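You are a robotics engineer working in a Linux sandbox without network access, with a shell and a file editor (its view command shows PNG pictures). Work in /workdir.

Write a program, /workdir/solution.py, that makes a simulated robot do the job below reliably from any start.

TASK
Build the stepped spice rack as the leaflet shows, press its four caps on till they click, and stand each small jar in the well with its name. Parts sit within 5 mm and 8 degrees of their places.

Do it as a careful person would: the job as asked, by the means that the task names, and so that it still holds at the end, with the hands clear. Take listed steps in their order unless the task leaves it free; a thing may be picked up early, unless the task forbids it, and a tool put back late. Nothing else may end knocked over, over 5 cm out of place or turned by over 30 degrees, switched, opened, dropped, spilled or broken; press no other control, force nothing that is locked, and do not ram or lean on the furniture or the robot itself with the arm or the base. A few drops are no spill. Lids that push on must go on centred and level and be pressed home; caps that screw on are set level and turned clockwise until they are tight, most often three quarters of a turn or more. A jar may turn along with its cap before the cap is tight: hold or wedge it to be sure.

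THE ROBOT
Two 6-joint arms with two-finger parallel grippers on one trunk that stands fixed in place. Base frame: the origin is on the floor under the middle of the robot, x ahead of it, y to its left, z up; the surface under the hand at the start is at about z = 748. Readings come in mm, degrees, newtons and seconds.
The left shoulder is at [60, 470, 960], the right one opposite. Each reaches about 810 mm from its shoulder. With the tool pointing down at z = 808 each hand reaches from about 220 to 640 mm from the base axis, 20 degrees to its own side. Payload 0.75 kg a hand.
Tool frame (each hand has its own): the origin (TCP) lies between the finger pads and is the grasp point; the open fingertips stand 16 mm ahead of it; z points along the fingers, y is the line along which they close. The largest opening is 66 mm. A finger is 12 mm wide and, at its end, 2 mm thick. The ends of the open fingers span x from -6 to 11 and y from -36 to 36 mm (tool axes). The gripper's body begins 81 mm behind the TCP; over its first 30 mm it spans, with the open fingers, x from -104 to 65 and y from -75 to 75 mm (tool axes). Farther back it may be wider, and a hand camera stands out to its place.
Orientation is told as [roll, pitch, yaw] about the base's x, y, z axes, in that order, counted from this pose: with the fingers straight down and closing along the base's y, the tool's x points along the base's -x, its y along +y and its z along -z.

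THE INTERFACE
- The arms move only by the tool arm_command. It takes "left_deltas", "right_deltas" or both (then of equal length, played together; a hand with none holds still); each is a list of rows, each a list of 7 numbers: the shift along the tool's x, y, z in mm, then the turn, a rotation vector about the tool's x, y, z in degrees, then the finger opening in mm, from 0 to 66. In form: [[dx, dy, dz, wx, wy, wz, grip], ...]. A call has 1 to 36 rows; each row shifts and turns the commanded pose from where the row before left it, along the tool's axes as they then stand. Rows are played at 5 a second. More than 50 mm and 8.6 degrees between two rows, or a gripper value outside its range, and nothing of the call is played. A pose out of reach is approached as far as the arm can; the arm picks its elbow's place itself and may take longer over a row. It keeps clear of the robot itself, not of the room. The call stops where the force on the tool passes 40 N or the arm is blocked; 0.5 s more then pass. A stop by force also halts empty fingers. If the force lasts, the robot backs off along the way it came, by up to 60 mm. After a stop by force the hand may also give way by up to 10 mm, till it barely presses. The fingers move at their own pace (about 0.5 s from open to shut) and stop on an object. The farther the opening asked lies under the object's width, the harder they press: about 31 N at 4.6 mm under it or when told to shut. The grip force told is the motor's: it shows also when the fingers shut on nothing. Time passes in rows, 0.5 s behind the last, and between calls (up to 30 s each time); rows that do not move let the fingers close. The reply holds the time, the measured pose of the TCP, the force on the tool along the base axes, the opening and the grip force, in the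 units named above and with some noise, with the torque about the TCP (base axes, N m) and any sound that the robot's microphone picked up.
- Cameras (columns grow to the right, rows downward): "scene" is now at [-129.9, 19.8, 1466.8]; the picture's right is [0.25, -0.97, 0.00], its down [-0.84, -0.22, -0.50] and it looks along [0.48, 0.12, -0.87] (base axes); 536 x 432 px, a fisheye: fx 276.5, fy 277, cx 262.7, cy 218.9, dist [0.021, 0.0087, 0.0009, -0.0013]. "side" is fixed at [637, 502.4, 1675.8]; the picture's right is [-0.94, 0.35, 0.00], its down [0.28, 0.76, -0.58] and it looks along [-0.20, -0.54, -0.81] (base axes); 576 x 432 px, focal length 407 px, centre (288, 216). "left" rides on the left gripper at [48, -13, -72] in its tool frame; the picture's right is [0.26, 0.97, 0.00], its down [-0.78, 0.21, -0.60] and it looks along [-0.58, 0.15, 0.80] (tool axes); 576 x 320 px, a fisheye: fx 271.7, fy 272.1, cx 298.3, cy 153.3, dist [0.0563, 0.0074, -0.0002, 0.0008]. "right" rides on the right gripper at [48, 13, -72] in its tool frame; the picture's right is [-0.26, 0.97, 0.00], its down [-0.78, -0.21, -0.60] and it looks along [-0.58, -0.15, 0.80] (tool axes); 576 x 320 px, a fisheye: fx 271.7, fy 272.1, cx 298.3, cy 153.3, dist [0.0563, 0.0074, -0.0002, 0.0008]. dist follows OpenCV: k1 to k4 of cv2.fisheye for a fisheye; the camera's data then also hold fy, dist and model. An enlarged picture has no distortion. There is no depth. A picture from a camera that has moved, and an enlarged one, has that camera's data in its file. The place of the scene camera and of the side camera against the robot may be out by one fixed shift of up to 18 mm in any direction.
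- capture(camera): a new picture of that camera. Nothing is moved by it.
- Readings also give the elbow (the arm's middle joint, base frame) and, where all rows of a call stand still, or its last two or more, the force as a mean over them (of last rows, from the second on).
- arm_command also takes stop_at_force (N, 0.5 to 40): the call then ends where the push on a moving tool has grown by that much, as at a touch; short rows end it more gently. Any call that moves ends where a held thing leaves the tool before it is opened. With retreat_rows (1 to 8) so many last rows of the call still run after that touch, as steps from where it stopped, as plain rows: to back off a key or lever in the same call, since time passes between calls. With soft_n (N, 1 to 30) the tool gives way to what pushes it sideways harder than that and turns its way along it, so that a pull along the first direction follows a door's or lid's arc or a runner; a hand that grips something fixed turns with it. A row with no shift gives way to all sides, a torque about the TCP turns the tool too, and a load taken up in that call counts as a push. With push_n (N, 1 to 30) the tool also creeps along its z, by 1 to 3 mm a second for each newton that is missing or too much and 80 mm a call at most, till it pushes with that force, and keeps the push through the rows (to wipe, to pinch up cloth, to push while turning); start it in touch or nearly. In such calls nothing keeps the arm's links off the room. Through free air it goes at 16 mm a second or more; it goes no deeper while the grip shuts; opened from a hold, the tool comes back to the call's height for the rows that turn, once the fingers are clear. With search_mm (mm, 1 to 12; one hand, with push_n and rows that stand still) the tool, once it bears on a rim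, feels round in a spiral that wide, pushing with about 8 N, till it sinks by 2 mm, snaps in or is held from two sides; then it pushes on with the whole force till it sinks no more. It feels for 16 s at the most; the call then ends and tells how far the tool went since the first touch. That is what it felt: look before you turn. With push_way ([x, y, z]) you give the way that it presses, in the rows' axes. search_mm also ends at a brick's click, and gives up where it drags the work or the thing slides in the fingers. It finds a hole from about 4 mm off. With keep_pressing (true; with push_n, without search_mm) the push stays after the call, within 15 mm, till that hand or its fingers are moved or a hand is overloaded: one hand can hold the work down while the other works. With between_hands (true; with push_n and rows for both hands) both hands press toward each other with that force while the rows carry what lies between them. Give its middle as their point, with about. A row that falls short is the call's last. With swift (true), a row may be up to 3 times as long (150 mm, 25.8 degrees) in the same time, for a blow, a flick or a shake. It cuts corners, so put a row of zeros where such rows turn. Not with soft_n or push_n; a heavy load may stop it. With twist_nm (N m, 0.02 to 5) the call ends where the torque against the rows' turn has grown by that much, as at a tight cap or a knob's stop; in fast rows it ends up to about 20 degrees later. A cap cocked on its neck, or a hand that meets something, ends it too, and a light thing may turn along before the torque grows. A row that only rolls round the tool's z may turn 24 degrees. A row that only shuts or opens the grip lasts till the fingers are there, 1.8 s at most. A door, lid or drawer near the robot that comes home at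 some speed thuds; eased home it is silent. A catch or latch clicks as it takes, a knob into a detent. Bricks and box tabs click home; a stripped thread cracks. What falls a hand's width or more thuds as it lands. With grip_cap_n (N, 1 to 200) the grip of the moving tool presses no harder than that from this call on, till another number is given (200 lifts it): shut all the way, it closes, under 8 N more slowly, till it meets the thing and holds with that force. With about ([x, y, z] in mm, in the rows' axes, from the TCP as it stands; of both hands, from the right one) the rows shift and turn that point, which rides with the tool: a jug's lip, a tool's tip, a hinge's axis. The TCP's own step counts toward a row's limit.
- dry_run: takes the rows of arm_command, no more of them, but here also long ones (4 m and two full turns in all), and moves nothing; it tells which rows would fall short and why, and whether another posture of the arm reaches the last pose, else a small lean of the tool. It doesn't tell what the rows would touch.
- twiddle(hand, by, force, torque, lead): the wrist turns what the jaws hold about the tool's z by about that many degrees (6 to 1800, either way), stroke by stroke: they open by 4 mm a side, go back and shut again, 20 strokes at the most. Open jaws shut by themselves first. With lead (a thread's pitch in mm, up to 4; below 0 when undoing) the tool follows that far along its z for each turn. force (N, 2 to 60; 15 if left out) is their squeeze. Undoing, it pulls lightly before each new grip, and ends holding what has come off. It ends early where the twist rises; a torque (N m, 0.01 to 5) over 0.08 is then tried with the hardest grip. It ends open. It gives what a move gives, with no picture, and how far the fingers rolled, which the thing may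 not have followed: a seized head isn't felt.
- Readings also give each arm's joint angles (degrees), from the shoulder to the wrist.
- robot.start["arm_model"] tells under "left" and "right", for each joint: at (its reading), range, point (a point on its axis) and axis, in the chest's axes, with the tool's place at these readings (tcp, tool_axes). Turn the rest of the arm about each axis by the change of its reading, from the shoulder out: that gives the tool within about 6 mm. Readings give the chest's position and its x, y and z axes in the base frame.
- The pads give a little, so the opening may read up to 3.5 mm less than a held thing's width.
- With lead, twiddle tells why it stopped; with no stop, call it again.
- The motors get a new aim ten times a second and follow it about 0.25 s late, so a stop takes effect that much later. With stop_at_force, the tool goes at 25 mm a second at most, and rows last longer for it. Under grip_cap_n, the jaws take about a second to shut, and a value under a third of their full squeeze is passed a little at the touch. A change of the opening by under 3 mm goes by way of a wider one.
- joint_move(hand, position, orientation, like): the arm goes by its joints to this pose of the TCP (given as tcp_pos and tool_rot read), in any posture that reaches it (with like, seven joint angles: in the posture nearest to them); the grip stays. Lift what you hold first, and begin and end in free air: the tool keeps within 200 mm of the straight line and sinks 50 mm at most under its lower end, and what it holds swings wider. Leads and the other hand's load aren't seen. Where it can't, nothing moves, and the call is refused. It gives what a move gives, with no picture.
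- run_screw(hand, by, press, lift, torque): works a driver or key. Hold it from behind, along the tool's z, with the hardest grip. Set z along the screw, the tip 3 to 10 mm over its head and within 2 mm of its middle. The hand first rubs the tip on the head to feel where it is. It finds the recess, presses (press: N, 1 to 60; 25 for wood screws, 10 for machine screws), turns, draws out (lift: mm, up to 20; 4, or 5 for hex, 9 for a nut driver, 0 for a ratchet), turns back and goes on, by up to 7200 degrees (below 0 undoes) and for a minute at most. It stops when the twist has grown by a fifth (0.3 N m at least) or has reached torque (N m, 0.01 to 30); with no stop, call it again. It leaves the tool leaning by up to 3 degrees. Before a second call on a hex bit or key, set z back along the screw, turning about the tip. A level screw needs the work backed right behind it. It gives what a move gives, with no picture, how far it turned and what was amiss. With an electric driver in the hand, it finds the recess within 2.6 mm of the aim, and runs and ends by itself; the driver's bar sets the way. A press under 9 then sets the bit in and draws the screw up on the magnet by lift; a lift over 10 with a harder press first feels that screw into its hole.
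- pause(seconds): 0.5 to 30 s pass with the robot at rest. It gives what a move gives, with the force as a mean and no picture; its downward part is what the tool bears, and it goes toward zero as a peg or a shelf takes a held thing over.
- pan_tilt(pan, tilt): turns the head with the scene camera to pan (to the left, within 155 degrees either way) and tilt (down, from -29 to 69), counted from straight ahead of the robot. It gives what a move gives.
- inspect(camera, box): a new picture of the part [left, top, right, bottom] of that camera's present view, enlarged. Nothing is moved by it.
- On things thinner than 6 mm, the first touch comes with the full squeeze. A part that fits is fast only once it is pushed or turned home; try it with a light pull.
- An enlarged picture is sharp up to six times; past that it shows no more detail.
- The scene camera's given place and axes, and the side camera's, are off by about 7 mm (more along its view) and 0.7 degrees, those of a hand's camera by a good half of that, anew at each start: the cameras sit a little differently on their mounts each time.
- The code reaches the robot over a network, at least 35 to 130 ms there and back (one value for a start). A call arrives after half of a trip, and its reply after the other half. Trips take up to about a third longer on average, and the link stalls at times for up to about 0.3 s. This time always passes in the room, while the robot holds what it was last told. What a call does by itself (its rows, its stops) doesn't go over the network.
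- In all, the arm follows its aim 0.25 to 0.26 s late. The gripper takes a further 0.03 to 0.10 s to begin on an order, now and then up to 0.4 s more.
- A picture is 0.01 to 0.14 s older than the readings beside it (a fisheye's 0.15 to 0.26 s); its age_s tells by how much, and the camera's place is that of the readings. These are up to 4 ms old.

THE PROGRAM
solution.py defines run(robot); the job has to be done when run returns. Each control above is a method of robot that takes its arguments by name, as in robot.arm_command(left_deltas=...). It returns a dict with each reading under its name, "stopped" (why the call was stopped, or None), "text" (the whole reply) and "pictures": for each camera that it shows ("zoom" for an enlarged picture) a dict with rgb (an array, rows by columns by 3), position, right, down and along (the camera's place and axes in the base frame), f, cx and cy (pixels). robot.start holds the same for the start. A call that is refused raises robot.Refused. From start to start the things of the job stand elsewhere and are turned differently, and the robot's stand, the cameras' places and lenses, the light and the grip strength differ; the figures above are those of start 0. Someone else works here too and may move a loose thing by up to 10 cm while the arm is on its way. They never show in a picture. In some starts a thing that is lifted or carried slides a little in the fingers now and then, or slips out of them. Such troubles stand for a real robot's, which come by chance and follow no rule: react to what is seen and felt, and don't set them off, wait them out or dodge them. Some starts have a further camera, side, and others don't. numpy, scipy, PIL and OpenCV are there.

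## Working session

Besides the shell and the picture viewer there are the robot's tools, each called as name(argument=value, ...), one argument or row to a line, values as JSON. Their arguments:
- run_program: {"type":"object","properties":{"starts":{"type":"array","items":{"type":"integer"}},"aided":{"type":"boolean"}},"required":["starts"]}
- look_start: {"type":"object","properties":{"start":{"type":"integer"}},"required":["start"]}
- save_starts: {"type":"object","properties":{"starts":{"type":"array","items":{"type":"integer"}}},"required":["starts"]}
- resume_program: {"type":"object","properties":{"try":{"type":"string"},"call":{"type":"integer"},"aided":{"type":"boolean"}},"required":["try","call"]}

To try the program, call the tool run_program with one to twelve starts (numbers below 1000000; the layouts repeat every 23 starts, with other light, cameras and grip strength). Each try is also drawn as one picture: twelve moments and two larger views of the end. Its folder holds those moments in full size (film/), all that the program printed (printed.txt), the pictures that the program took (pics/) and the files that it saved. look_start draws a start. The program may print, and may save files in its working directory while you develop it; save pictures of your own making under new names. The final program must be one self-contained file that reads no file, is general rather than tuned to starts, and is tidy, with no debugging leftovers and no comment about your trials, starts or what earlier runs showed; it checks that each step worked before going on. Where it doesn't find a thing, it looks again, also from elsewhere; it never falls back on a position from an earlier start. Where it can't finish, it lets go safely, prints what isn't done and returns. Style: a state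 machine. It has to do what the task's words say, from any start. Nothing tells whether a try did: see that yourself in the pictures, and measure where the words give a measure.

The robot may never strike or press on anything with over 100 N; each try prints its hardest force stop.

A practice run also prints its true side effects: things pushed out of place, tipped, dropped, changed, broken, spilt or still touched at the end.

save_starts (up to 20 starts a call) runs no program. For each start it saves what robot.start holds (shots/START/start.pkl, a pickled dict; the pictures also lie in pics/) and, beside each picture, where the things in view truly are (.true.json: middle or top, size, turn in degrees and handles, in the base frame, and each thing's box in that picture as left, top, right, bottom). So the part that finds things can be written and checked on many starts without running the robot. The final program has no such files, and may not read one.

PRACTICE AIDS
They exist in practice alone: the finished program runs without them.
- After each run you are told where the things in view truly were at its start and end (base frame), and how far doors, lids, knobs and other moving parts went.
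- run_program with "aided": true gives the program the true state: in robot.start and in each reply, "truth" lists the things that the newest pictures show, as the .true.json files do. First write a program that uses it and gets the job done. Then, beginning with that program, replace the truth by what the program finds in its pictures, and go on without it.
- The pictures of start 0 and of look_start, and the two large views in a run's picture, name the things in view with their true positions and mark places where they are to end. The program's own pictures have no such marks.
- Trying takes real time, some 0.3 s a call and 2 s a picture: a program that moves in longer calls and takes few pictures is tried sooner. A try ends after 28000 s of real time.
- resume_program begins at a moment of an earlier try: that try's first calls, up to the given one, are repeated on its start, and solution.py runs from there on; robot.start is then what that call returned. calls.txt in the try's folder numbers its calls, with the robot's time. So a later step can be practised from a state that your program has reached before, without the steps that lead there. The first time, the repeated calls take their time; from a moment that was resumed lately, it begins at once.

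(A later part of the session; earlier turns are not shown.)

```bash
cd /workdir/dev; sed -n 1,290p parts/p90_machine.py
```

```text
# ----------------------------------------------------------------------------------------------
# The state machine
# ----------------------------------------------------------------------------------------------

class Builder:
    """Each state does one piece of the work, checks it, and returns the state that follows."""

    LOOKOUTS = ((30, 60), (-60, 130), (-90, 20), (-70, 290), (80, 300), (-60, 450), (100, 450),
                (170, 300))
    SITES = ((0, 0), (25, 0), (41, 0), (30, 10), (30, -10), (15, 18), (15, -18))
    TAPS = (0.0, 0.8, -0.8, 1.6, -1.6, 0.4, -0.4, 2.4, -2.4)
    PRESSING = (8.0, 14.0, 20.0, 26.0)

    def __init__(self, robot):
        self.world = World(robot)
        self.seats = leaflet_seats()
        self.site = self.seat = self.part = self.transfer = self.socket = None
        self.tries = collections.Counter()
        self.pressed, self.sited, self.origin = {}, False, []

    def run(self, state):
        while state:
            self.checkpoint(state)  # DEV
            try:
                state = state()
            except Bumped:
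                log("  BUMPED", __import__("sys").exc_info()[1])
                state = self.recover

    def checkpoint(self, state):  # DEV
        pass  # DEV

    def again(self, what, limit):
        """Counts a try at something for the present seat; false once there have been too many."""
        self.tries[self.seat, what] += 1
        return self.tries[self.seat, what] <= limit

    @property
    def arm(self):
        return self.transfer.arm

    @property
    def berth(self):
        """The room that the hand leaves to loose parts; it shrinks where no route was found."""
        return BERTH * max(1.0 - self.tries[self.seat, "crowded"] / 2.0, 0.0)

    def lookouts(self, arm):
        spots = [(x, y * arm.side, 0) for x, y in self.LOOKOUTS]
        return place(self.world.one("board").frame, spots)

    # Finding things

    def survey(self):
        """Finds the parts with the head camera, and calibrates both arms against them."""
        world = self.world
        if not self.again("survey", 3):
            return self.finish
        tiles = world.survey()
        if tiles is None or world.missing("plinth"):
            return self.survey
        views = [view for arm in world.arms for view in world.calibrate(arm, self.lookouts(arm))]
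        world.review(tiles, views)
        if any(world.missing(kind) for kind in STOCK):
            world.sift(views, tiles + views)
        if not (world.find_front(tiles) or world.find_front(views)):
            return self.survey
        log("missing", {k: world.missing(k) for k in STOCK if world.missing(k)})
        return self.choose

    def search(self):
        """Finds the rack and the missing parts with the head camera, then from over the bench."""
        world = self.world
        if not self.again("search", 8):
            return self.finish
        spots = [self.part.position] if self.part and self.tries[self.seat, "search"] > 2 else []
        witnesses = [view for arm in world.arms for view in world.calibrate(arm, spots)]
        world.park()
        tiles = world.screened(world.head.tiles())
        world.follow_rack(tiles)
        world.discover(tiles, witnesses)
        for arm in world.arms:
            for spot in self.lookouts(arm):
                if not self.seat or self.candidates():
                    return self.choose
                views = world.calibrate(arm, [spot])
                world.sift(views, views + tiles)
        return self.choose

    def candidates(self):
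        """The loose parts for the present seat; one that is already at the seat goes first."""
        parts = [part for part in self.world.loose() if part.name == self.seat.name]
        return [part for part in parts if length(part.position - self.goal[:3, 3]) < 30.0] or parts

    @property
    def goal(self):
        return self.world.one("plinth").frame @ self.seat.frame

    # Setting the plinth within reach

    def best_site(self):
        """The pose, a little nearer or turned, in which the empty seats are easiest to reach."""
        world, costs, frames = self.world, [], []
        plinth, board = world.one("plinth"), Terrain([world.one("board")])
        for pull, turn in self.SITES:
            frame = shifted(plinth.frame @ flat_pose(0, 0, 0, turn), (-pull, 0.0, 0.0))
            cost = 6.0 * (pull > 0) + pull / 20.0 + abs(turn) / 4.0
            if pull and board.gap(frame[None], body_points(plinth.shape), 4.0)[0] < -5.0:
                continue
            built = world.obstacles(*world.rack(), *world.loose()) + [Part("plinth", frame)]
            for seat in self.seats:
                part = Part(seat.kind, frame @ seat.frame)
                if seat.part is None and cost < min(costs, default=np.inf):
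                    transfer = Planner(world.arms, part, built).easiest([part.frame])
                    cost += transfer.cost if transfer else 40.0
                built.append(part)
            costs.append(cost)
            frames.append(frame)
            log("site", pull, turn, round(cost))
        return frames[np.argmin(costs)]

    def draw_near(self):
        """Slides the plinth to its site, with a hand on each of the two sides."""
        world, plinth = self.world, self.world.one("plinth")
        self.site = self.best_site() if self.site is None else self.site
        way = twist_between(plinth.frame, self.site)
        self.sited = length(way * (1, 1, 0, 0, 0, 2)) < 5.0 or not self.again("draw", 8)
        if self.sited:
            return self.choose
        stages = [nudged(plinth.frame, share * way) for share in (0.5, 1.0)]
        ground = Terrain([Part("plinth", stage) for stage in stages], floor=0.0)
        for part in world.loose():
            if ground.level(place(part.frame, body_points(part.shape)), 10.0).any():
                return self.move_aside(part, [surroundings(plinth.shape, self.site, 40.0)])
        passed = [Part(part.kind, plinth.frame @ inverse(stage) @ part.frame)
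                  for part in world.loose() for stage in stages]
        sides = sorted(world.rack()[1:], key=lambda side: -side.position[1])
        holds = [Planner([arm], side, world.obstacles(side) + passed, berth=BERTH).easiest([side.frame])
                 for arm, side in zip(world.arms, sides)]
        self.sited = not all(holds)
        if self.sited:
            return self.choose
        log("DRAW", way, [(hold.cost, hold.grasp.tool[:3, 3].round()) for hold in holds])
        for hold, side in zip(holds, sides):
            arm, tool = hold.arm, side.frame @ hold.grasp.tool
            opening, rise = self.clearances(side, tool, hold.grasp.width)
            world.move(arm, arm.lifted(tool, rise), opening)
            fit = world.look(arm, [rack_doubt(world.rack())])
            if not fit or fit.doubted:
                return self.recover
            arm.column(side.frame @ hold.grasp.tool, rise, 0.0)
        self.pull(plinth)
        log("  left to go", twist_between(plinth.frame, self.site))
        return self.draw_near

    def pull(self, plinth):
        """Both hands shut on the rack, slide it to its site and let go; then it is found anew."""
        world, way, rows = self.world, twist_between(plinth.frame, self.site), {}
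        openings = [arm.opening for arm in world.arms]
        for arm in world.arms:
            tools = [nudged(arm.tool, share * way, plinth.position) for share in np.linspace(0, 1, 14)]
            arm.grip(0.0)
            push = 3.0 * unit((tools[-1] - tools[0])[:3, 3]) - 1.5 * UP
            rows[arm] = arm.rows(arm.aims(arm.path(tools), push))
        send(rows)
        restore({part: self.site @ part.seated for part in world.rack()})
        for arm, opening in zip(world.arms, openings):
            arm.grip(opening)
        for arm in world.arms:
            arm.column(arm.tool, 0.0, 35.0)
        world.park()
        world.follow_rack(world.screened([world.head.zoom(plinth, 60.0)]))

    # Bringing a part

    def choose(self):
        """Takes the next step of the leaflet and plans how a part gets there."""
        world = self.world
        self.seat = next((seat for seat in self.seats if seat.part is None), None)
        if self.seat and self.seat.kind == "shelf" and not self.sited:
            return self.draw_near
        if self.unclicked():
            return self.press
        if self.seat is None:
            return self.inspect
        if not self.candidates():
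            return self.search
        routes = [(route, part) for part in self.candidates() if (route := self.route(part))]
        if not routes:
            return self.make_way
        route, self.part = min(routes, key=lambda entry: entry[0][0].cost)
        self.transfer = route[0]
        log("STEP", self.seat.words, "cost %.1f" % route[0].cost, [(t.arm.hand, *np.round(t.end[:2, 3]).tolist()) for t in route], "grasp", np.round(self.transfer.grasp.tool[:3, 3]), "tilt %.0f" % (180 - lean_of(route[-1].end @ route[-1].grasp.tool)))
        return self.fetch

    def route(self, part):
        """The transfers that take a part to the present seat, if possible in a hold not yet tried."""
        fresh = [grasp for grasp in GRASPS[part.kind] if self.tries[self.seat, grasp] < 3]
        arms, others = self.world.arms, self.world.obstacles(part)
        route = Planner(arms, part, others, fresh, self.berth).route(self.goal)
        if not route and fresh != GRASPS[part.kind]:
            route = Planner(arms, part, others, berth=self.berth).route(self.goal)
        return route

    def make_way(self):
        """Moves a neighbour that leaves the hand no room at a part or at its seat."""
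        world, wanted = self.world, self.candidates()[0]
        ends = [wanted.frame, self.goal]
        nearest = sorted((part for part in world.loose() if part is not wanted), key=lambda part: min(
            wanted.shape.distance(place(inverse(end), [part.middle]))[0] for end in ends))[:5]
        for count, part in enumerate(nearest, 1):
            others = world.obstacles(wanted, *nearest[:count])
            if Planner(world.arms, wanted, others, berth=self.berth).route(self.goal):
                return self.move_aside(part, [surroundings(wanted.shape, end, 90.0) for end in ends])
        return self.give_up_on(wanted)

    def move_aside(self, part, reserved):
        planner = Planner(self.world.arms, part, self.world.obstacles(part), berth=self.berth)
        route = planner.route(None, reserved)
        if not route:
            return self.give_up_on(part)
        self.part, self.transfer = part, route[0]
        log("ASIDE", part.name, np.round(part.position), [(t.arm.hand, *np.round(t.end[:2, 3]).tolist()) for t in route])
        return self.fetch

    def give_up_on(self, part):
        """No route was found: plans with less room to spare, and after that looks again."""
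        self.part = part
        return self.choose if self.again("crowded", 2) else self.lose

    def clearances(self, part, tool, width):
        """The opening with which to come at a part, and the rise over it and its neighbours."""
        opening = Terrain(self.world.obstacles(part)).opening(tool, width)
        rises = np.arange(25.0, 120.0, 5.0)
        tools = np.array([shifted(tool, rise * UP) for rise in rises])
        gaps = Terrain([part, *self.world.loose()]).finger_gap(tools, opening, 14.0)
        return opening, rises[np.argmax(gaps > 10.0)]

    def fetch(self):
        """Goes to the part, makes sure that it is still there, and takes it."""
        world, arm, part, grasp = self.world, self.arm, self.part, self.transfer.grasp
        if not self.again("fetch", 16):
            return self.finish
        part.frame = self.transfer.start
        self.origin = [part.frame] * bool(part.position[2] < BOARD_TOP + 3.0 and not part.round)
        tool = part.frame @ grasp.tool
        opening, rise = self.clearances(part, tool, grasp.width)
        world.transit(arm, arm.lifted(tool, rise), opening)
        rivals = part.lookalikes(self.tries[self.seat, "fetch"] > 2 or not part.upright)
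        fit = world.look(arm, [part.resting_doubt()], None if part.round else part, rivals)
        if not fit or fit.doubted:
            return self.lose
        if world.refresh(fit.views[:1], world.neighbours(part, tool[:3, 3])):
            return self.search
        if length(part.position - self.transfer.start[:3, 3]) > 6.0:
            return self.choose
        tool = part.frame @ grasp.tool
        arm.column(tool, rise, 0.0)
        fit = world.look(arm, [part.doubt((1.0, 1.0, 0.3), (0.0, 0.0, 0.7))])
        if not fit or fit.doubted:
            arm.column(tool, 0.0, rise)
            return self.lose
        tool = part.frame @ grasp.tool
        log("  before closing", twist_between(np.eye(4), inverse(tool) @ arm.tool))
        if length(twist_between(tool, arm.tool)[:3]) > 2.0:
            arm.slide([tool] * 2)
        offset = twist_between(np.eye(4), inverse(tool) @ arm.tool)
        arm.grip(0.0)
        log("  width", arm.width)
        if not -5.0 < arm.width - grasp.width < 2.5:
            arm.grip(opening)
            arm.column(tool, 0.0, rise)
            return self.lose
        arm.held = part
        arm.grasp = grasp.tool @ nudged(np.eye(4), offset * (1, 0, 1, 0, 1, 0))
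        arm.column(arm.tool, 0.0, 30.0)
        return self.carry

    def lose(self):
        """The part is not where it was thought to be."""
        self.world.parts.remove(self.part)
        return self.search

    def holding(self):
        return self.arm.width > self.transfer.grasp.width - 6.0

    def weigh_up(self, doubts=(), rivals=(), head=False):
        """Measures how the part sits in the fingers; false if that cannot be seen."""
        arm, part = self.arm, self.part
        part.frame = arm.load
        axes = rotation((0, 0, yaw_of(arm.tool @ flat_pose(0, 0, 0, 90)) - 90.0))
```

```bash
cd /workdir/dev; sed -n 290,560p parts/p90_machine.py; cat parts/p35_kit.py
```

```text
        axes = rotation((0, 0, yaw_of(arm.tool @ flat_pose(0, 0, 0, 90)) - 90.0))
        shift = (0.7, 1.5, 1.5) if part.round else (1.7, 1.2, 1.7)
        doubt = part.doubt(shift, (1.0, 2.5, 1.0), pose(place(arm.tool, FINGERTIP), axes))
        slid = [shifted(part.frame, -depth * UP) for depth in (5.0, 10.0, 15.0, 21.0)]
        axis = arm.tool[:3, 1] * math.copysign(1.0, np.cross(part.middle - doubt[2][:3], -UP) @ arm.tool[:3, 1])
        swung = [nudged(part.frame, np.r_[0, 0, 0, angle * axis], doubt[2])
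                 for angle in (-9.0, -4.5, 4.5, 9.0, 14.0, 19.0, 25.0)]
        fit = self.world.look(arm, [doubt, *doubts], part if head or not part.round else None,
                              [*rivals, *slid, *swung, *part.lookalikes()])
        return bool(fit) and not any(group in fit.doubted for group in ([part], self.world.rack()))

    def carry(self):
        """Takes the part to over its seat, or puts it down where it can be taken anew."""
        world, arm, part, end = self.world, self.arm, self.part, self.transfer.end
        if self.transfer.final:
            self.socket = Socket(self.seat, world.rack(), inverse(self.goal) @ end)
            world.transit(arm, arm.lifted(self.socket.approach(12.0) @ arm.grasp, 13.0))
            return self.insert
        world.transit(arm, arm.lifted(end @ arm.grasp, 25.0))
        if not self.weigh_up() and not self.holding():
            return self.recover
        arm.column(end @ arm.grasp, 25.0, -1.0)
        self.let_go(shifted(end, (arm.load - end)[:3, 3] * (1, 1, 0)))
        fit = world.look(arm, [part.resting_doubt()])
        return self.choose if fit and not fit.doubted else self.lose

    def let_go(self, frame):
        arm, part = self.arm, self.part
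        tool, part.frame = arm.tool, frame
        arm.grip(Terrain(self.world.obstacles(part)).opening(tool, self.transfer.grasp.width))
        arm.held = None
        arm.column(tool, 0.0, 35.0)

    # Mounting it

    def insert(self):
        """Lines the part up over its seat by sight, works it in, and sees whether it went in."""
        arm, part, socket, joint = self.arm, self.part, self.socket, self.socket.joint
        self.tries.update([(self.seat, "insert"), (self.seat, self.transfer.grasp)])
        attempt = self.tries[self.seat, "insert"]
        head = attempt > 1 and part.kind != "cap"
        if not self.again(self.transfer, 6):
            return self.recover
        if not self.weigh_up(socket.doubts(), head=head):
            if not self.holding() or not self.again((self.transfer, "unseen"), 2):
                return self.recover
            arm.go(shifted(arm.tool, 6.0 * UP))
            return self.insert
        sunk = joint.entry - socket.miss(arm.load)[:, 2].min()
        if sunk > 0.0:
            arm.column(arm.tool, 0.0, sunk + 10.0)
        if part.kind == "rail":
            return self.tap
        ways = [socket.way_in(first, attempt) for first in range(socket.count)]
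        first = int(np.argmin([arm.effort(way[0] @ arm.grasp, place(socket.plinth.frame, foot))
                               for way, foot in zip(ways, self.seat.feet)]))
        hover, *way = ways[first]
        if part.kind == "shelf" and socket.miss(arm.load)[:, 2].max() > joint.entry + 15.0:
            arm.go(socket.approach(11.0) @ arm.grasp)
        for _ in range(3):
            arm.go(hover @ arm.grasp)
            error = socket.miss(arm.load) - socket.miss(hover)
            log("  hover miss", first, error.round(1).tolist())
            if np.abs(error[first, :2]).max() < 0.9:
                break
        arm.slide([frame @ arm.grasp for frame in way])
        felt = arm.load
        log("  felt", socket.miss(felt).round(1).tolist())
        seen = self.weigh_up(socket.doubts(), socket.rivals(joint.tried), head)
        log("  IN?", seen, socket.miss(arm.load).round(1).tolist())
        signs = [arm.load] * seen + [felt] * part.round
        if not (self.holding() and signs
                and all(socket.holds(frame, joint.stuck - 2.8) for frame in signs)):
            arm.slide([frame @ arm.grasp for frame in socket.way_out(arm.load)])
            return self.insert
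        if joint.tried:
            heights = np.linspace(joint.tried, -1.5, round(joint.tried / 3) + 2)[1:]
            arm.slide([socket.over(height) @ arm.grasp for height in heights])
            log("  sunk", socket.miss(arm.load).round(1).tolist())
        self.let_go(socket.over(0.0))
        return self.check

    def felt_height(self):
        """How far over their place the fingertips have stopped."""
        home = self.socket.over(0.0) @ self.arm.grasp
        return (place(self.arm.tool, FINGERTIP) - place(home, FINGERTIP))[2]

    def tap(self):
        """Taps the rail on the ears of the posts, ever a little aside, till its notches take them.

        Sliding it along would not do, as the posts sway with it.
        """
        arm, socket = self.arm, self.socket
        for aside in self.TAPS:
            spot = EAR * BACK + aside * LEFT
            over, *down = (socket.frame(spot + height * UP) @ arm.grasp
                           for height in (24.5, 22.0, 19.5, 18.5, 18.0))
            arm.go(over)
            arm.slide(down, np.outer((0.0, 0.0, 3.5, 7.0), -UP))
            log("  tap", aside, "%.1f" % self.felt_height(), socket.miss(arm.load).round(1).tolist())
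            if self.felt_height() < 15.0:
                return functools.partial(self.sink, aside)
            arm.slide([down[0], over])
        return self.insert

    def sink(self, aside):
        """Draws the rail across the ears till its near end drops in, and shuffles the far end in."""
        arm, socket = self.arm, self.socket
        for start, end in ((EAR, -4.5), (0.0, 5.5), (0.0, -6.0)):
            path = Path(start * BACK + aside * LEFT + 9.0 * UP).move((end - start) * BACK, 11)
            path.move(-end * BACK, 4).move(-6.0 * UP, 3)
            arm.slide([socket.frame(offsets) @ arm.grasp for offsets in path.offsets], -3.0 * UP)
            log("  sweep", end, "%.1f" % self.felt_height(), socket.miss(arm.load).round(1).tolist())
            if self.felt_height() < 7.5:
                break
        else:
            arm.slide([frame @ arm.grasp for frame in socket.way_out(arm.load)])
            return self.insert
        arm.slide([socket.frame(aside * LEFT) @ arm.grasp] * 2)
        tool, across = arm.tool, arm.tool[:3, 1]
        log("  home", "%.1f" % self.felt_height(), socket.miss(arm.load).round(1).tolist())
        arm.grip(self.transfer.grasp.width + 5.0)
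        path = Path(np.zeros(3))
        for reach in (3.4, 4.3, 5.2):
            path.sweep(reach * across)
        arm.slide([shifted(tool, offset) for offset in path.offsets])
        self.let_go(socket.over(0.0))
        return self.check

    def check(self):
        """Sees whether the part stays in its seat; a doubtful sight is checked from elsewhere."""
        world, arm, part, socket = self.world, self.arm, self.part, self.socket
        sightings = []
        for number, view in enumerate(range(part.kind == "side", 4)):
            part.frame = socket.over(0.0)
            if view and not world.visit(arm, part.middle, view, socket.broadside):
                break
            play = part.doubt(*((2.5, 3.0) if number > 1 else (1.2, 0.9)))
            fit = world.look(arm, [play, *socket.doubts()], part if view or not part.round else None,
                             socket.rivals(0.0)[1:])
            if fit and [part] not in fit.doubted:
                log("  STAYS", socket.miss(part.frame).round(1).tolist())
                if socket.holds(part.frame, socket.joint.home):
                    self.seat.part, part.seated = part, self.seat.frame @ socket.spin
                    return self.choose
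                sightings.append(part.frame)
                if len(sightings) == 2:
                    break
        if not sightings:
            return self.lose
        part.frame = sightings[-1]
        return self.choose

    def unclicked(self):
        """Seats of caps not yet pressed, or pressed before one was heard to come off."""
        sounds = self.world.robot.sounds
        seats = [seat for seat in self.seats if seat.kind == "cap" and seat.part]
        owing = sounds["snap"] - sounds["pop"] < len(seats)
        return [seat for seat in seats if seat.part not in self.pressed
                or (owing and self.pressed[seat.part] < sounds["pop"])]

    def press(self):
        """Presses a cap with shut fingertips, harder and harder, until it clicks."""
        world, sounds, seat = self.world, self.world.robot.sounds, self.unclicked()[-1]
        cap, socket = seat.part, Socket(seat, world.rack(), np.eye(4))
        self.transfer = world.touch([place(socket.over(0.0), CAP_HEIGHT * UP)], cap)
        if not self.transfer or not self.again(("press", seat), 6):
            return self.finish
        log("PRESS", seat.words, self.arm.hand, "%.1f" % self.transfer.cost, dict(sounds))
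        arm, tool = self.arm, self.transfer.start @ self.transfer.grasp.tool
        touch = inverse(socket.over(0.0)) @ tool
        world.transit(arm, arm.lifted(tool, 25.0), 0.0)
        fit = world.look(arm, socket.doubts())
        if not fit or world.rack() in fit.doubted:
            return self.recover
        tool, snaps = socket.over(0.0) @ touch, sounds["snap"]
        arm.go(shifted(tool, 10.0 * UP))
        arm.column(tool, 10.0, 0.0)
        for force in self.PRESSING:
            arm.lean(tool, -force * UP)
            height = (arm.tool - tool)[2, 3]
            log("  press", force, (arm.tool - tool)[:3, 3], arm.force)
            if sounds["snap"] > snaps or height < -6.0:
                break
        arm.relax()
        arm.column(tool, 0.0, 30.0)
        if sounds["snap"] > snaps or -6.0 < height < 4.5:
            self.pressed[cap] = sounds["pop"]
            return self.choose
        self.seat, self.part, self.socket = seat, cap, socket
        seat.part = cap.seated = None
        self.pressed.pop(cap, None)
        cap.frame = socket.over(height)
        return self.check if height < 0.0 else self.choose

    # Troubles, and the end

    def recover(self):
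        """Backs off after something unforeseen; a part still held is put down to be taken anew."""
        world = self.world
        if not self.again("recover", 8):
            return self.finish
        for arm in world.arms:
            if not arm.parked:
                arm.relax()
                if arm.held and not self.holding():
                    world.parts.remove(arm.held)
                    arm.held = None
                if not arm.held and arm.width > arm.opening + 3.0:
                    arm.grip(min(arm.width + 8.0, FULL_OPENING))
                arm.column(arm.tool, 0.0, 90.0 if arm.held else 30.0)
        if not world.rack():
            return self.survey
        if not any(arm.held for arm in world.arms):
            return self.search
        arm, part = self.arm, self.part
        if world.follow_rack(world.screened([world.head.zoom(world.one("plinth"), 100.0)])):
            return self.carry
        planner = Planner([arm], part, world.obstacles(part),
                          [Grasp(arm.grasp, self.transfer.grasp.width, 0.0)])
        transfer = planner.put_down(self.origin)
        if not transfer:
            return self.finish
        self.transfer = transfer
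        return self.carry

    def inspect(self):
        """With the hands out of the way, sees that every jar still stands in its well."""
        world = self.world
        world.park()
        views = world.screened([world.head.zoom(world.one("plinth"), 30.0)])
        world.follow_rack(views)
        gone = world.refresh(views, [seat.part for seat in self.seats if seat.kind == "jar"])
        for seat in self.seats:
            if seat.part in gone:
                seat.part = None
        return self.choose if gone else self.finish

    def finish(self):
        """Lets go of anything still held, takes the hands away, and tells what is not done."""
        world = self.world
        with contextlib.suppress(Bumped):
            if any(arm.held for arm in world.arms):
                arm, terrain = self.arm, Terrain(world.obstacles(self.part))
                drop = world.clearance(arm, terrain, arm.q[None], 0.0, arm.width)
                arm.column(shifted(arm.tool, -max(drop, 0.0) * UP), max(drop, 0.0), 0.0)
                self.let_go(arm.load)
            world.park()
        undone = [seat.words for seat in self.seats if seat.part is None]
        undone += ["click of the " + seat.words for seat in self.unclicked()]
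        print("Not done: " + ", ".join(undone) if undone else "The rack is built and filled.")


def run(robot):
    builder = Builder(robot)
    builder.run(builder.survey)
# ----------------------------------------------------------------------------------------------
# The kit. Each part's origin is the middle of its underside. In the finished rack x runs from
# the front to the back and y to the left.
# ----------------------------------------------------------------------------------------------

TABLE_TOP, BOARD_TOP = 748.0, 760.0
BOARD_HALF = np.array([169.7, 429.5])
HOLDERS = ((-105.0, 90.0), (-105.0, -90.0))
PLINTH_HEIGHT, GROOVE_DEPTH = 20.0, 12.0
SIDE_Y = 145.0
LOW_PEG, HIGH_PEG = (-42.4, 30.0), (21.0, 78.0)
PEG_HEIGHT = 24.0
SHELF_THICKNESS, WELL_DEPTH, WELL_PITCH = 14.0, 7.0, 51.0
RAIL_SEAT = (63.5, 105.0)
JAR_RADIUS, JAR_HEIGHT = 20.0, 70.0
CAP_RADIUS, CAP_HEIGHT = 9.0, 17.0
WEIGHTS = {"side": 0.7, "shelf": 1.3, "rail": 0.3, "jar": 0.7, "cap": 0.0}


def plinth_shape():
    shape = Shape().box((-88, -162, 0), (88, 162, PLINTH_HEIGHT))
    for y in (SIDE_Y, -SIDE_Y):
        shape.loop([(x, y + across, PLINTH_HEIGHT) for x, across in
                    ((-75.6, -5.5), (75.6, -5.5), (75.6, 5.5), (-75.6, 5.5))])
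    return shape


def side_shape():
    low, high = LOW_PEG[1], HIGH_PEG[1]
    shape = Shape().prism([(-75, 0), (75, 0), (75, 125), (69, 125), (69, 115), (58, 115), (58, 125),
                           (52, 125), (52, high), (-10, high), (-10, low), (-75, low)], -5, 5)
    for front, back, top in ((-75, 75, low), (-10, 75, high), (52, 75, 115), (52, 58, 125),
                             (69, 75, 125)):
        shape.box((front, -5, 0), (back, 5, top), outlined=False)
    for x, z in (LOW_PEG, HIGH_PEG):
        shape.drum(x, 0, 4.0, z, z + PEG_HEIGHT - 0.5).ring(x, 0, z + PEG_HEIGHT - 0.2, 3.5)
        shape.lathe(x, 0, [(4.0, z), (4.0, z + PEG_HEIGHT - 1.0)])
    return shape


def shelf_shape():
    shape = Shape().box((-28, -156, 0), (28, 156, SHELF_THICKNESS))
    for well in range(-2, 3):
        shape.ring(0, well * WELL_PITCH, SHELF_THICKNESS, 21.0)
    for y in (SIDE_Y, -SIDE_Y):
        shape.ring(0, y, SHELF_THICKNESS, 4.5)
    return shape


def rail_shape():
    inner, outer = SIDE_Y - 5.8, SIDE_Y + 5.8
    shape = Shape()
    for near, far, bottom in ((-158, 158, 10), (-inner, inner, 0), (outer, 158, 0),
                              (-158, -outer, 0)):
        shape.box((-5, near, bottom), (5, far, 20), outlined=False)
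    half = [(inner, 0), (inner, 10), (outer, 10), (outer, 0), (158, 0), (158, 20)]
    profile = half + [(-y, z) for y, z in reversed(half)]
    for x in (-5, 5):
        shape.loop([(x, y, z) for y, z in profile])
    shape.lines += [(np.array([-5.0, y, z]), np.array([5.0, y, z])) for y, z in profile]
    return shape


def jar_shape():
    spice, filling, lid, top = 18.3, 46.5, 56.2, 70.6
    shape = Shape().drum(0, 0, spice, 0, top).drum(0, 0, JAR_RADIUS, lid, top - 1.0)
    for z, radius in ((top, 19.0), (top, 17.5), (lid, JAR_RADIUS), (filling, spice), (3.0, spice)):
        shape.ring(0, 0, z, radius)
    shape.lathe(0, 0, [(spice, 3.0), (spice, filling)])
    return shape.lathe(0, 0, [(JAR_RADIUS, lid), (JAR_RADIUS, top - 1.0), (19.0, top)])


def cap_shape():
    shoulder, crown, foot = 12.3, 6.05, 8.8
    shape = Shape().drum(0, 0, CAP_RADIUS, 0, shoulder).drum(0, 0, crown, 0, CAP_HEIGHT)
    shape.ring(0, 0, CAP_HEIGHT, crown).ring(0, 0, 0, foot)
    return shape.lathe(0, 0, [(foot, 0), (CAP_RADIUS, shoulder), (crown, CAP_HEIGHT)])


def board_shape():
    """The work board, from the middle of its top, with the two holders for the sides."""
    shape = Shape().box((*-BOARD_HALF, TABLE_TOP - BOARD_TOP), (*BOARD_HALF, 0))
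    for x, y in HOLDERS:
        for near in (-16.0, 5.6):
            shape.box((x + near, y - 30, 0), (x + near + 10.4, y + 30, 13))
    return shape


def leaflet_shape():
    """The leaflet on its easel, from the middle of its lower edge."""
    half, depth, height = 212.0, 140.0, 275.0
    shape = Shape().line((0, -half, 3), (0, half, 3))
    for y in (half, -half):
        shape.line((0, y, 3), (depth / 3, y, height / 3 + 2))
    for step in np.arange(8) / 8:
        shape.box((depth * step + 2, -half, 0), (depth + 20, half, height * step + 3), False)
    return shape


SHAPES = {"plinth": plinth_shape(), "side": side_shape(), "shelf": shelf_shape(),
          "rail": rail_shape(), "jar": jar_shape(), "cap": cap_shape(), "board": board_shape(),
          "leaflet": leaflet_shape()}


class Part(Body):
    """A thing of the job. Once it is mounted, seated is its pose in the plinth's frame."""

    def __init__(self, kind, frame, name="", shape=None):
        super().__init__(shape or SHAPES[kind], frame, name or kind)
        self.kind = kind
        self.seated = None

    @property
    def mounted(self):
        return self.seated is not None

    @property
    def loose(self):
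        return self.kind in WEIGHTS and not self.mounted

    @property
    def round(self):
        return self.kind in ("jar", "cap")

    @property
    def middle(self):
        return place(self.frame, self.shape.middle)

    @property
    def upright(self):
        return lean_of(self.frame) < 30.0

    def overlaps(self, other):
        """Whether the two reach well into each other."""
        low, high = self.shape.bounds()
        points = np.vstack([box_points(low + 4.0, high - 4.0, 5.0), self.shape.middle])
        points = place(inverse(other.frame) @ self.frame, points[self.shape.distance(points) < -3.0])
        return other.kind != "board" and bool((other.shape.distance(points) < -1.0).any())

    def doubt(self, shift, turn, frame=None):
        """The spread of the pose, about a frame or else in world axes about the part's middle."""
        frame = pose(self.middle) if frame is None else frame
        scatter = own_spread(frame, shift, turn)
        if self.round:
            scatter[3:] -= np.outer(self.frame[:3, 2], self.frame[:3, 2]) @ scatter[3:]
        return [self], np.where(np.abs(scatter) > 1e-6, scatter, 0.0), frame[:3, 3]

    def lookalikes(self, fallen=False):
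        """Poses that look much like the present one: a rail moved lengthwise, a cap turned over."""
        if self.kind == "rail":
            return [self.frame @ pose((0, way, 0)) for way in (-8.0, -4.0, 4.0, 8.0)]
        return [self.frame @ pose(CAP_HEIGHT * UP, FINGERS_DOWN)] * (self.kind == "cap" and fallen)

    def resting_doubt(self):
        """The doubt about a loose part that has not been seen from nearby."""
        if self.round:
            return self.doubt((3.0, 3.0, 0.7), (0.0, 0.0, 5.0))
        shift = {"rail": (2.5, 6.0, 0.7), "shelf": (3.0, 3.0, 1.5), "side": (3.0, 3.0, 0.7)}
        turn = {"rail": (0.5, 0.0, 1.5), "shelf": (0.5, 3.0, 1.5), "side": (2.0, 0.5, 1.5)}
        return self.doubt(shift[self.kind], turn[self.kind], self.frame)
```

```bash
cd /workdir/dev; cat t46.py; echo ------; cat t47.py; echo -----; cat exp.py; echo -----; cat railx.py; echo ----; cat stub.py; echo ---; cat build.py; echo ---; cat lg.sh; cat stats.py; ls /workdir; ls /workdir/runs 2>/dev/null | tail -30
```

```text
from exp import *
B,name=replay('029_start79',332)
W=B.world; arm=B.arm
print(name,arm.hand,arm.q.round(),arm.tool[:3,3].round())
goal=arm.lifted(B.socket.approach(12.0)@arm.grasp,13.0)
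terrain=Terrain(W.obstacles(arm.held),floor=BOARD_TOP+JAR_HEIGHT-10)
for end in (arm.q,goal):
    for rise in (0,15,35,55,80,115,155,200,260):
        q=arm.lifted(arm.calibration.tool(end),rise); print(rise,q.round(), W.clearance(arm,terrain,q[None],22.,9.) if np.isfinite(q).all() else '')
a=arm.lifted(arm.tool,200); b=arm.lifted(arm.calibration.tool(goal),115)
for q in np.linspace(a,b,12):
    T=arm.calibration.tool(q); L=T@inverse(arm.grasp)
    print(q.round(),T[:3,3].round(),place(L,[(0,158,0),(0,-158,0)]).round().tolist(),W.clearance(arm,terrain,q[None],22.,9.).round())
------
from exp import *
B,name=replay('029_start83',315)
W=B.world
for p in W.parts:
    if not p.mounted: print(p.name,p.position.round(),round(lean_of(p.frame)),round(yaw_of(p.frame)))
p=[p for p in W.parts if p.name=='rose'][0]
B.seat=[s for s in B.seats if s.name=='rose'][0]
for a in W.arms: print(a.calibration.values.round(1)[:12], a.calibration.shoulder.round())
for others in (W.obstacles(p),[W.one('board')]):
    pl=Planner(W.arms,p,others); a=pl.easiest([p.frame]); b=pl.easiest([B.goal]); print(a and a.cost, b and b.cost, pl.route(B.goal))
arm=W.arms[1]
tools=(p.frame@SYMMETRIES['jar'])[:,None]@np.array([g.tool for g in GRASPS['jar']])
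q=arm.calibration.rough_joints(tools); r=arm.calibration.rough_joints(pose(35*UP)@tools)
ok=np.isfinite(q).all(-1)&(tools[...,2,2]<-0.42)
for i,j in zip(*np.nonzero(ok)): print(i,j,round(180-lean_of(tools[i,j])),q[i,j].round(),r[i,j].round(),strain(q[i,j]).round(1), pl.terrain.arm_gap(arm,q[i,j][None],tools[i,j][None],8.).round(),Terrain(W.obstacles(p)).arm_gap(arm,q[i,j][None],tools[i,j][None],8.).round())
-----
"""dev helpers for experiments"""
from viz import *
import lib,time,os
START=int(os.getcwd().split('start')[-1]) if 'start' in os.getcwd() else 0
if 'start' in os.getcwd(): LOGFILE[0]=open('log.txt','w')
def truth(r):
    t=r.get('truth') or []; return t['things'] if isinstance(t,dict) else t
N=[0]
def shown(self,fit):
    N[0]+=1; cv2.imwrite('fit%03d.jpg'%N[0],np.hstack([np.pad(i,((0,(536 if len(fit.views)>1 else len(i))-len(i)),(0,0),(0,0))) for i in [draw(v,fit.bodies) for v in fit.views]]))
    f=lambda t:'('+' '.join('%.1f'%x for x in t).replace('-0.0','0').replace('0.0','0')+')'
    log('   look %d sup %.2f %d'%(N[0],*fit.support()),*['| cam '+f(u.twist) if isinstance(u.members[0],View) else '| %s %.2f %d w%.2f %s'%(u.members[0].name,*fit.support(*u.members),fit.weakest(u),f(u.twist)) for u in fit.unknowns if len(u.members)>1 or not isinstance(u.members[0],View)])
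World.shown=shown
def rel(A,B):
    D=inverse(A)@B; return np.r_[D[:3,3],rotation_vector(D[:3,:3])]
CUR=[None,0]
class Replay:
    '''offline robot: plays back the replies of a run (or only its pictures)'''
    Refused=KeyError
    def __init__(s,run):
        s.dir='/workdir/runs/'+run; s.R={}; s.start=None
        import glob
        ns=[int(l.split()[0]) for l in open(s.dir+'/calls.txt') if 'capture' in l or 'inspect' in l]
        ps=sorted(glob.glob(s.dir+'/pics/*.png'),key=lambda p:int(p.split('/')[-1].split('_')[0])); s.P=dict(zip(ns[::-1],ps[::-1]))
        try:
            o=open(s.dir+'/replies.pkl','rb')
            while True: n,k,kw,r=pickle.load(o); s.R[n]=k,r
        except (EOFError,FileNotFoundError): pass
    def __getattr__(s,k):
        import glob,json
        def f(**kw):
            n=CUR[1]; k0,r=s.R.get(n,(k,{'text':'','pictures':{}}))
            assert k0==k,(n,k0,k)
            for p in [s.P[n]] if n in s.P else []:
                c=p[:-4].split('_')[-1]
                if c not in r['pictures']:
                    j=json.load(open(p[:-4]+'.json')); r['pictures'][c]=j
                r['pictures'][c]['rgb']=cv2.imread(p)[:,:,::-1]
            return r
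        return f
def replay(run,call):
    import sys
    sys.modules['__main__'].Refused=KeyError; os.chdir('/workdir/v'); LOGFILE[0]=sys.stdout; attach(Replay(run)); World.PICTURE_DELAY=0
    return load('%s/ckpt_%d.pkl'%(run,call))
class Proxy:
    def __getattr__(s,k):
        if k.startswith('__'): raise AttributeError(k)
        v=getattr(CUR[0],k)
        if k in('start','Refused'): return v
        def f(*a,**kw):
            CUR[1]+=1; r=v(*a,**kw)
            if not isinstance(CUR[0],Replay):
                with open('replies.pkl','ab') as o: pickle.dump((CUR[1],k,kw,{**r,'pictures':{c:{a:b for a,b in p.items() if a!='rgb'} for c,p in r.get('pictures',{}).items()}}),o)
            if r.get('stopped'): log('   STOP',k,r['stopped'])
            for line in r['text'].split('\n'):
                if 'sound' in line.lower() or 'heard' in line.lower(): log('   TEXT',line[:200])
            return r
        return f
def attach(robot): CUR[0]=robot; return Proxy()
def save(X,tag,quiet=False): pickle.dump((X,CUR[1],N[0]),open('ckpt_%s.pkl'%tag,'wb'))
def load(path):
    X,CUR[1],N[0]=pickle.load(open('/workdir/runs/'+path,'rb'))
    for p in X[0].world.parts: p.shape=SHAPES[p.kind]
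    return X
def _gs(self):
    d=dict(self.__dict__); d.pop('tone',None); d.pop('reply',None); return d
def _ss(self,d):
    self.__dict__.update(d); self.tone=cv2.GaussianBlur(self.rgb.astype(np.float32)+24.0,(0,0),0.7)
View.__getstate__=_gs; View.__setstate__=_ss
T0=time.time()
def checkpoint(self,state):
    state=getattr(state,"func",state)
    t=self.world.arms[0].reply.get('time_s',0),self.world.arms[1].reply.get('time_s',0)
    if state.__name__ in ('choose','recover','search'):
        save((self,state.__name__),str(CUR[1]),quiet=True)
    log('[%s call %d t %.0f cpu %.0f real %.0f]'%(state.__name__,CUR[1],max(t),time.process_time(),time.time()-T0))
    if STOP[0] and STOP[0](self,state.__name__): raise SystemExit
STOP=[None]
Builder.checkpoint=checkpoint
def go(robot,ckpt=None,stop=None):
    robot=attach(robot); cv2.setNumThreads(1); STOP[0]=stop
    if ckpt:
        B,name=load(ckpt); B.tries.clear()
    else: B,name=Builder(robot),'survey'
    try: B.run(getattr(B,name))
    except SystemExit: pass
    except Exception:
        import traceback; log(traceback.format_exc()); print(traceback.format_exc()[-300:])
-----
from exp import *
def trial(robot,ckpt,count):
    n=[0]; T=[]
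    def stop(B,name):
        seat=[s for s in B.seats if s.kind=='rail'][0]
        B.origin=getattr(B,'origin',[])
        if name=='check':
            r=B.world.robot.call('capture',camera='scene')
            log('  TRUTH',[(t.get('name'),t.get('middle'),t.get('turn')) for t in truth(r) if 'rail' in t.get('name','') or 'plinth' in t.get('name','')])
        if name=='choose' and seat.part:
            n[0]+=1; log('DONE',n[0]); seat.part.seated=None; seat.part=None; B.tries.clear()
            if n[0]>=count: return True
        T.append(time.time()); return T[-1]-T[0]>900
    go(robot,ckpt,stop)
----
import sys,os; sys.path.insert(0,'/workdir/dev')
os.environ['OMP_NUM_THREADS']='1'
from exp import go
def run(robot): go(robot)
---
"""parts -> /workdir/solution.py (or the path given), without the development lines"""
import ast,glob,re,sys
HEAD='''"""Builds the stepped spice rack as its leaflet shows, and stands each jar in its well.

The head camera finds the parts, and the hand cameras measure each part and its seat from close by,
calibrating the arms as they go. A planner picks the hand, the hold and any hand-over. The state
machine at the end of the file fetches, mounts and checks one part after another.
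"""

'''
text='\n\n'.join(open(f).read().strip('\n')+'\n' for f in sorted(glob.glob('/workdir/dev/parts/p*.py')))
text=''.join(l for l in text.splitlines(True) if not l.rstrip().endswith('# DEV'))
lines=text.split('\n'); drop=set()
for node in ast.walk(ast.parse(text)):
    if isinstance(node,ast.Expr) and isinstance(node.value,ast.Call) and getattr(node.value.func,'id','')=='log':
        drop|=set(range(node.lineno-1,node.end_lineno))
text='\n'.join(l for i,l in enumerate(lines) if i not in drop)
text=re.sub(r'\n{4,}','\n\n\n',text); text=re.sub(r'\n\n\n(    )',r'\n\n\1',text)
text=HEAD+text
ast.parse(text); assert not re.search(r'(?<![\w.])log\(',text) and 'DEV' not in text
out=sys.argv[1] if len(sys.argv)>1 else '/workdir/solution.py'
open(out,'w').write(text)
print(out,text.count('\n'),'lines; long:',[i+1 for i,l in enumerate(text.split('\n')) if len(l)>100])
---
#!/bin/bash
# short log: lg.sh run_start [from-pattern]
sed -n "/${2:-^front}/,\$p" /workdir/runs/$1/log.txt | grep -vE '^   look|^      rival|^     near|^\[(fetch|carry|release|choose|press)|  width' | cut -c1-200
import sys,re,glob,collections
for run in sorted(glob.glob('/workdir/runs/%s_start*'%sys.argv[1])):
    L=open(run+'/log.txt').read().split('\n'); out=[]; cur=None
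    for l in L:
        m=re.match(r'(STEP|ASIDE) (.*?) (cost ([\d.]+)|\[)(.*)',l)
        if m:
            n=m.group(2); n='cap' if 'cap' in n else n.replace(' jar','').replace(' shelf','').replace(' side','S')
            g=re.search(r'grasp \[(.*?)\]',l); y=''
            if n in('light','dark','rail') and g: y='(%d)'%float(g.group(1).split()[1])
            cur=[('~' if m.group(1)=='ASIDE' else '')+n+y,'']; out.append(cur)
        elif cur and l.startswith('[insert'): cur[1]+='i'
        elif cur and l.startswith('[recover'): cur[1]+='R'
        elif cur and l.startswith('[search'): cur[1]+='S'
        elif cur and l.startswith('PRESS'): cur[1]+='p'
        elif cur and 'pop' in l and 'TEXT' in l: cur[1]+='!'
    print(run.split('/')[-1],' '.join('%s:%s'%tuple(o) for o in out))
data
dev
pics
runs
shots
solution.py
start0
v
024_start4
024_start6
025_start13
025_start46
025_start48
025_start51
025_start52
025_start61
025_start62
025_start65
026_start30
026_start37
026_start38
026_start46
026_start48
026_start51
026_start62
026_start65
027_start51
028_start51
029_start13
029_start62
029_start65
029_start70
029_start76
029_start78
029_start79
029_start83
029_start84
029_start90
```

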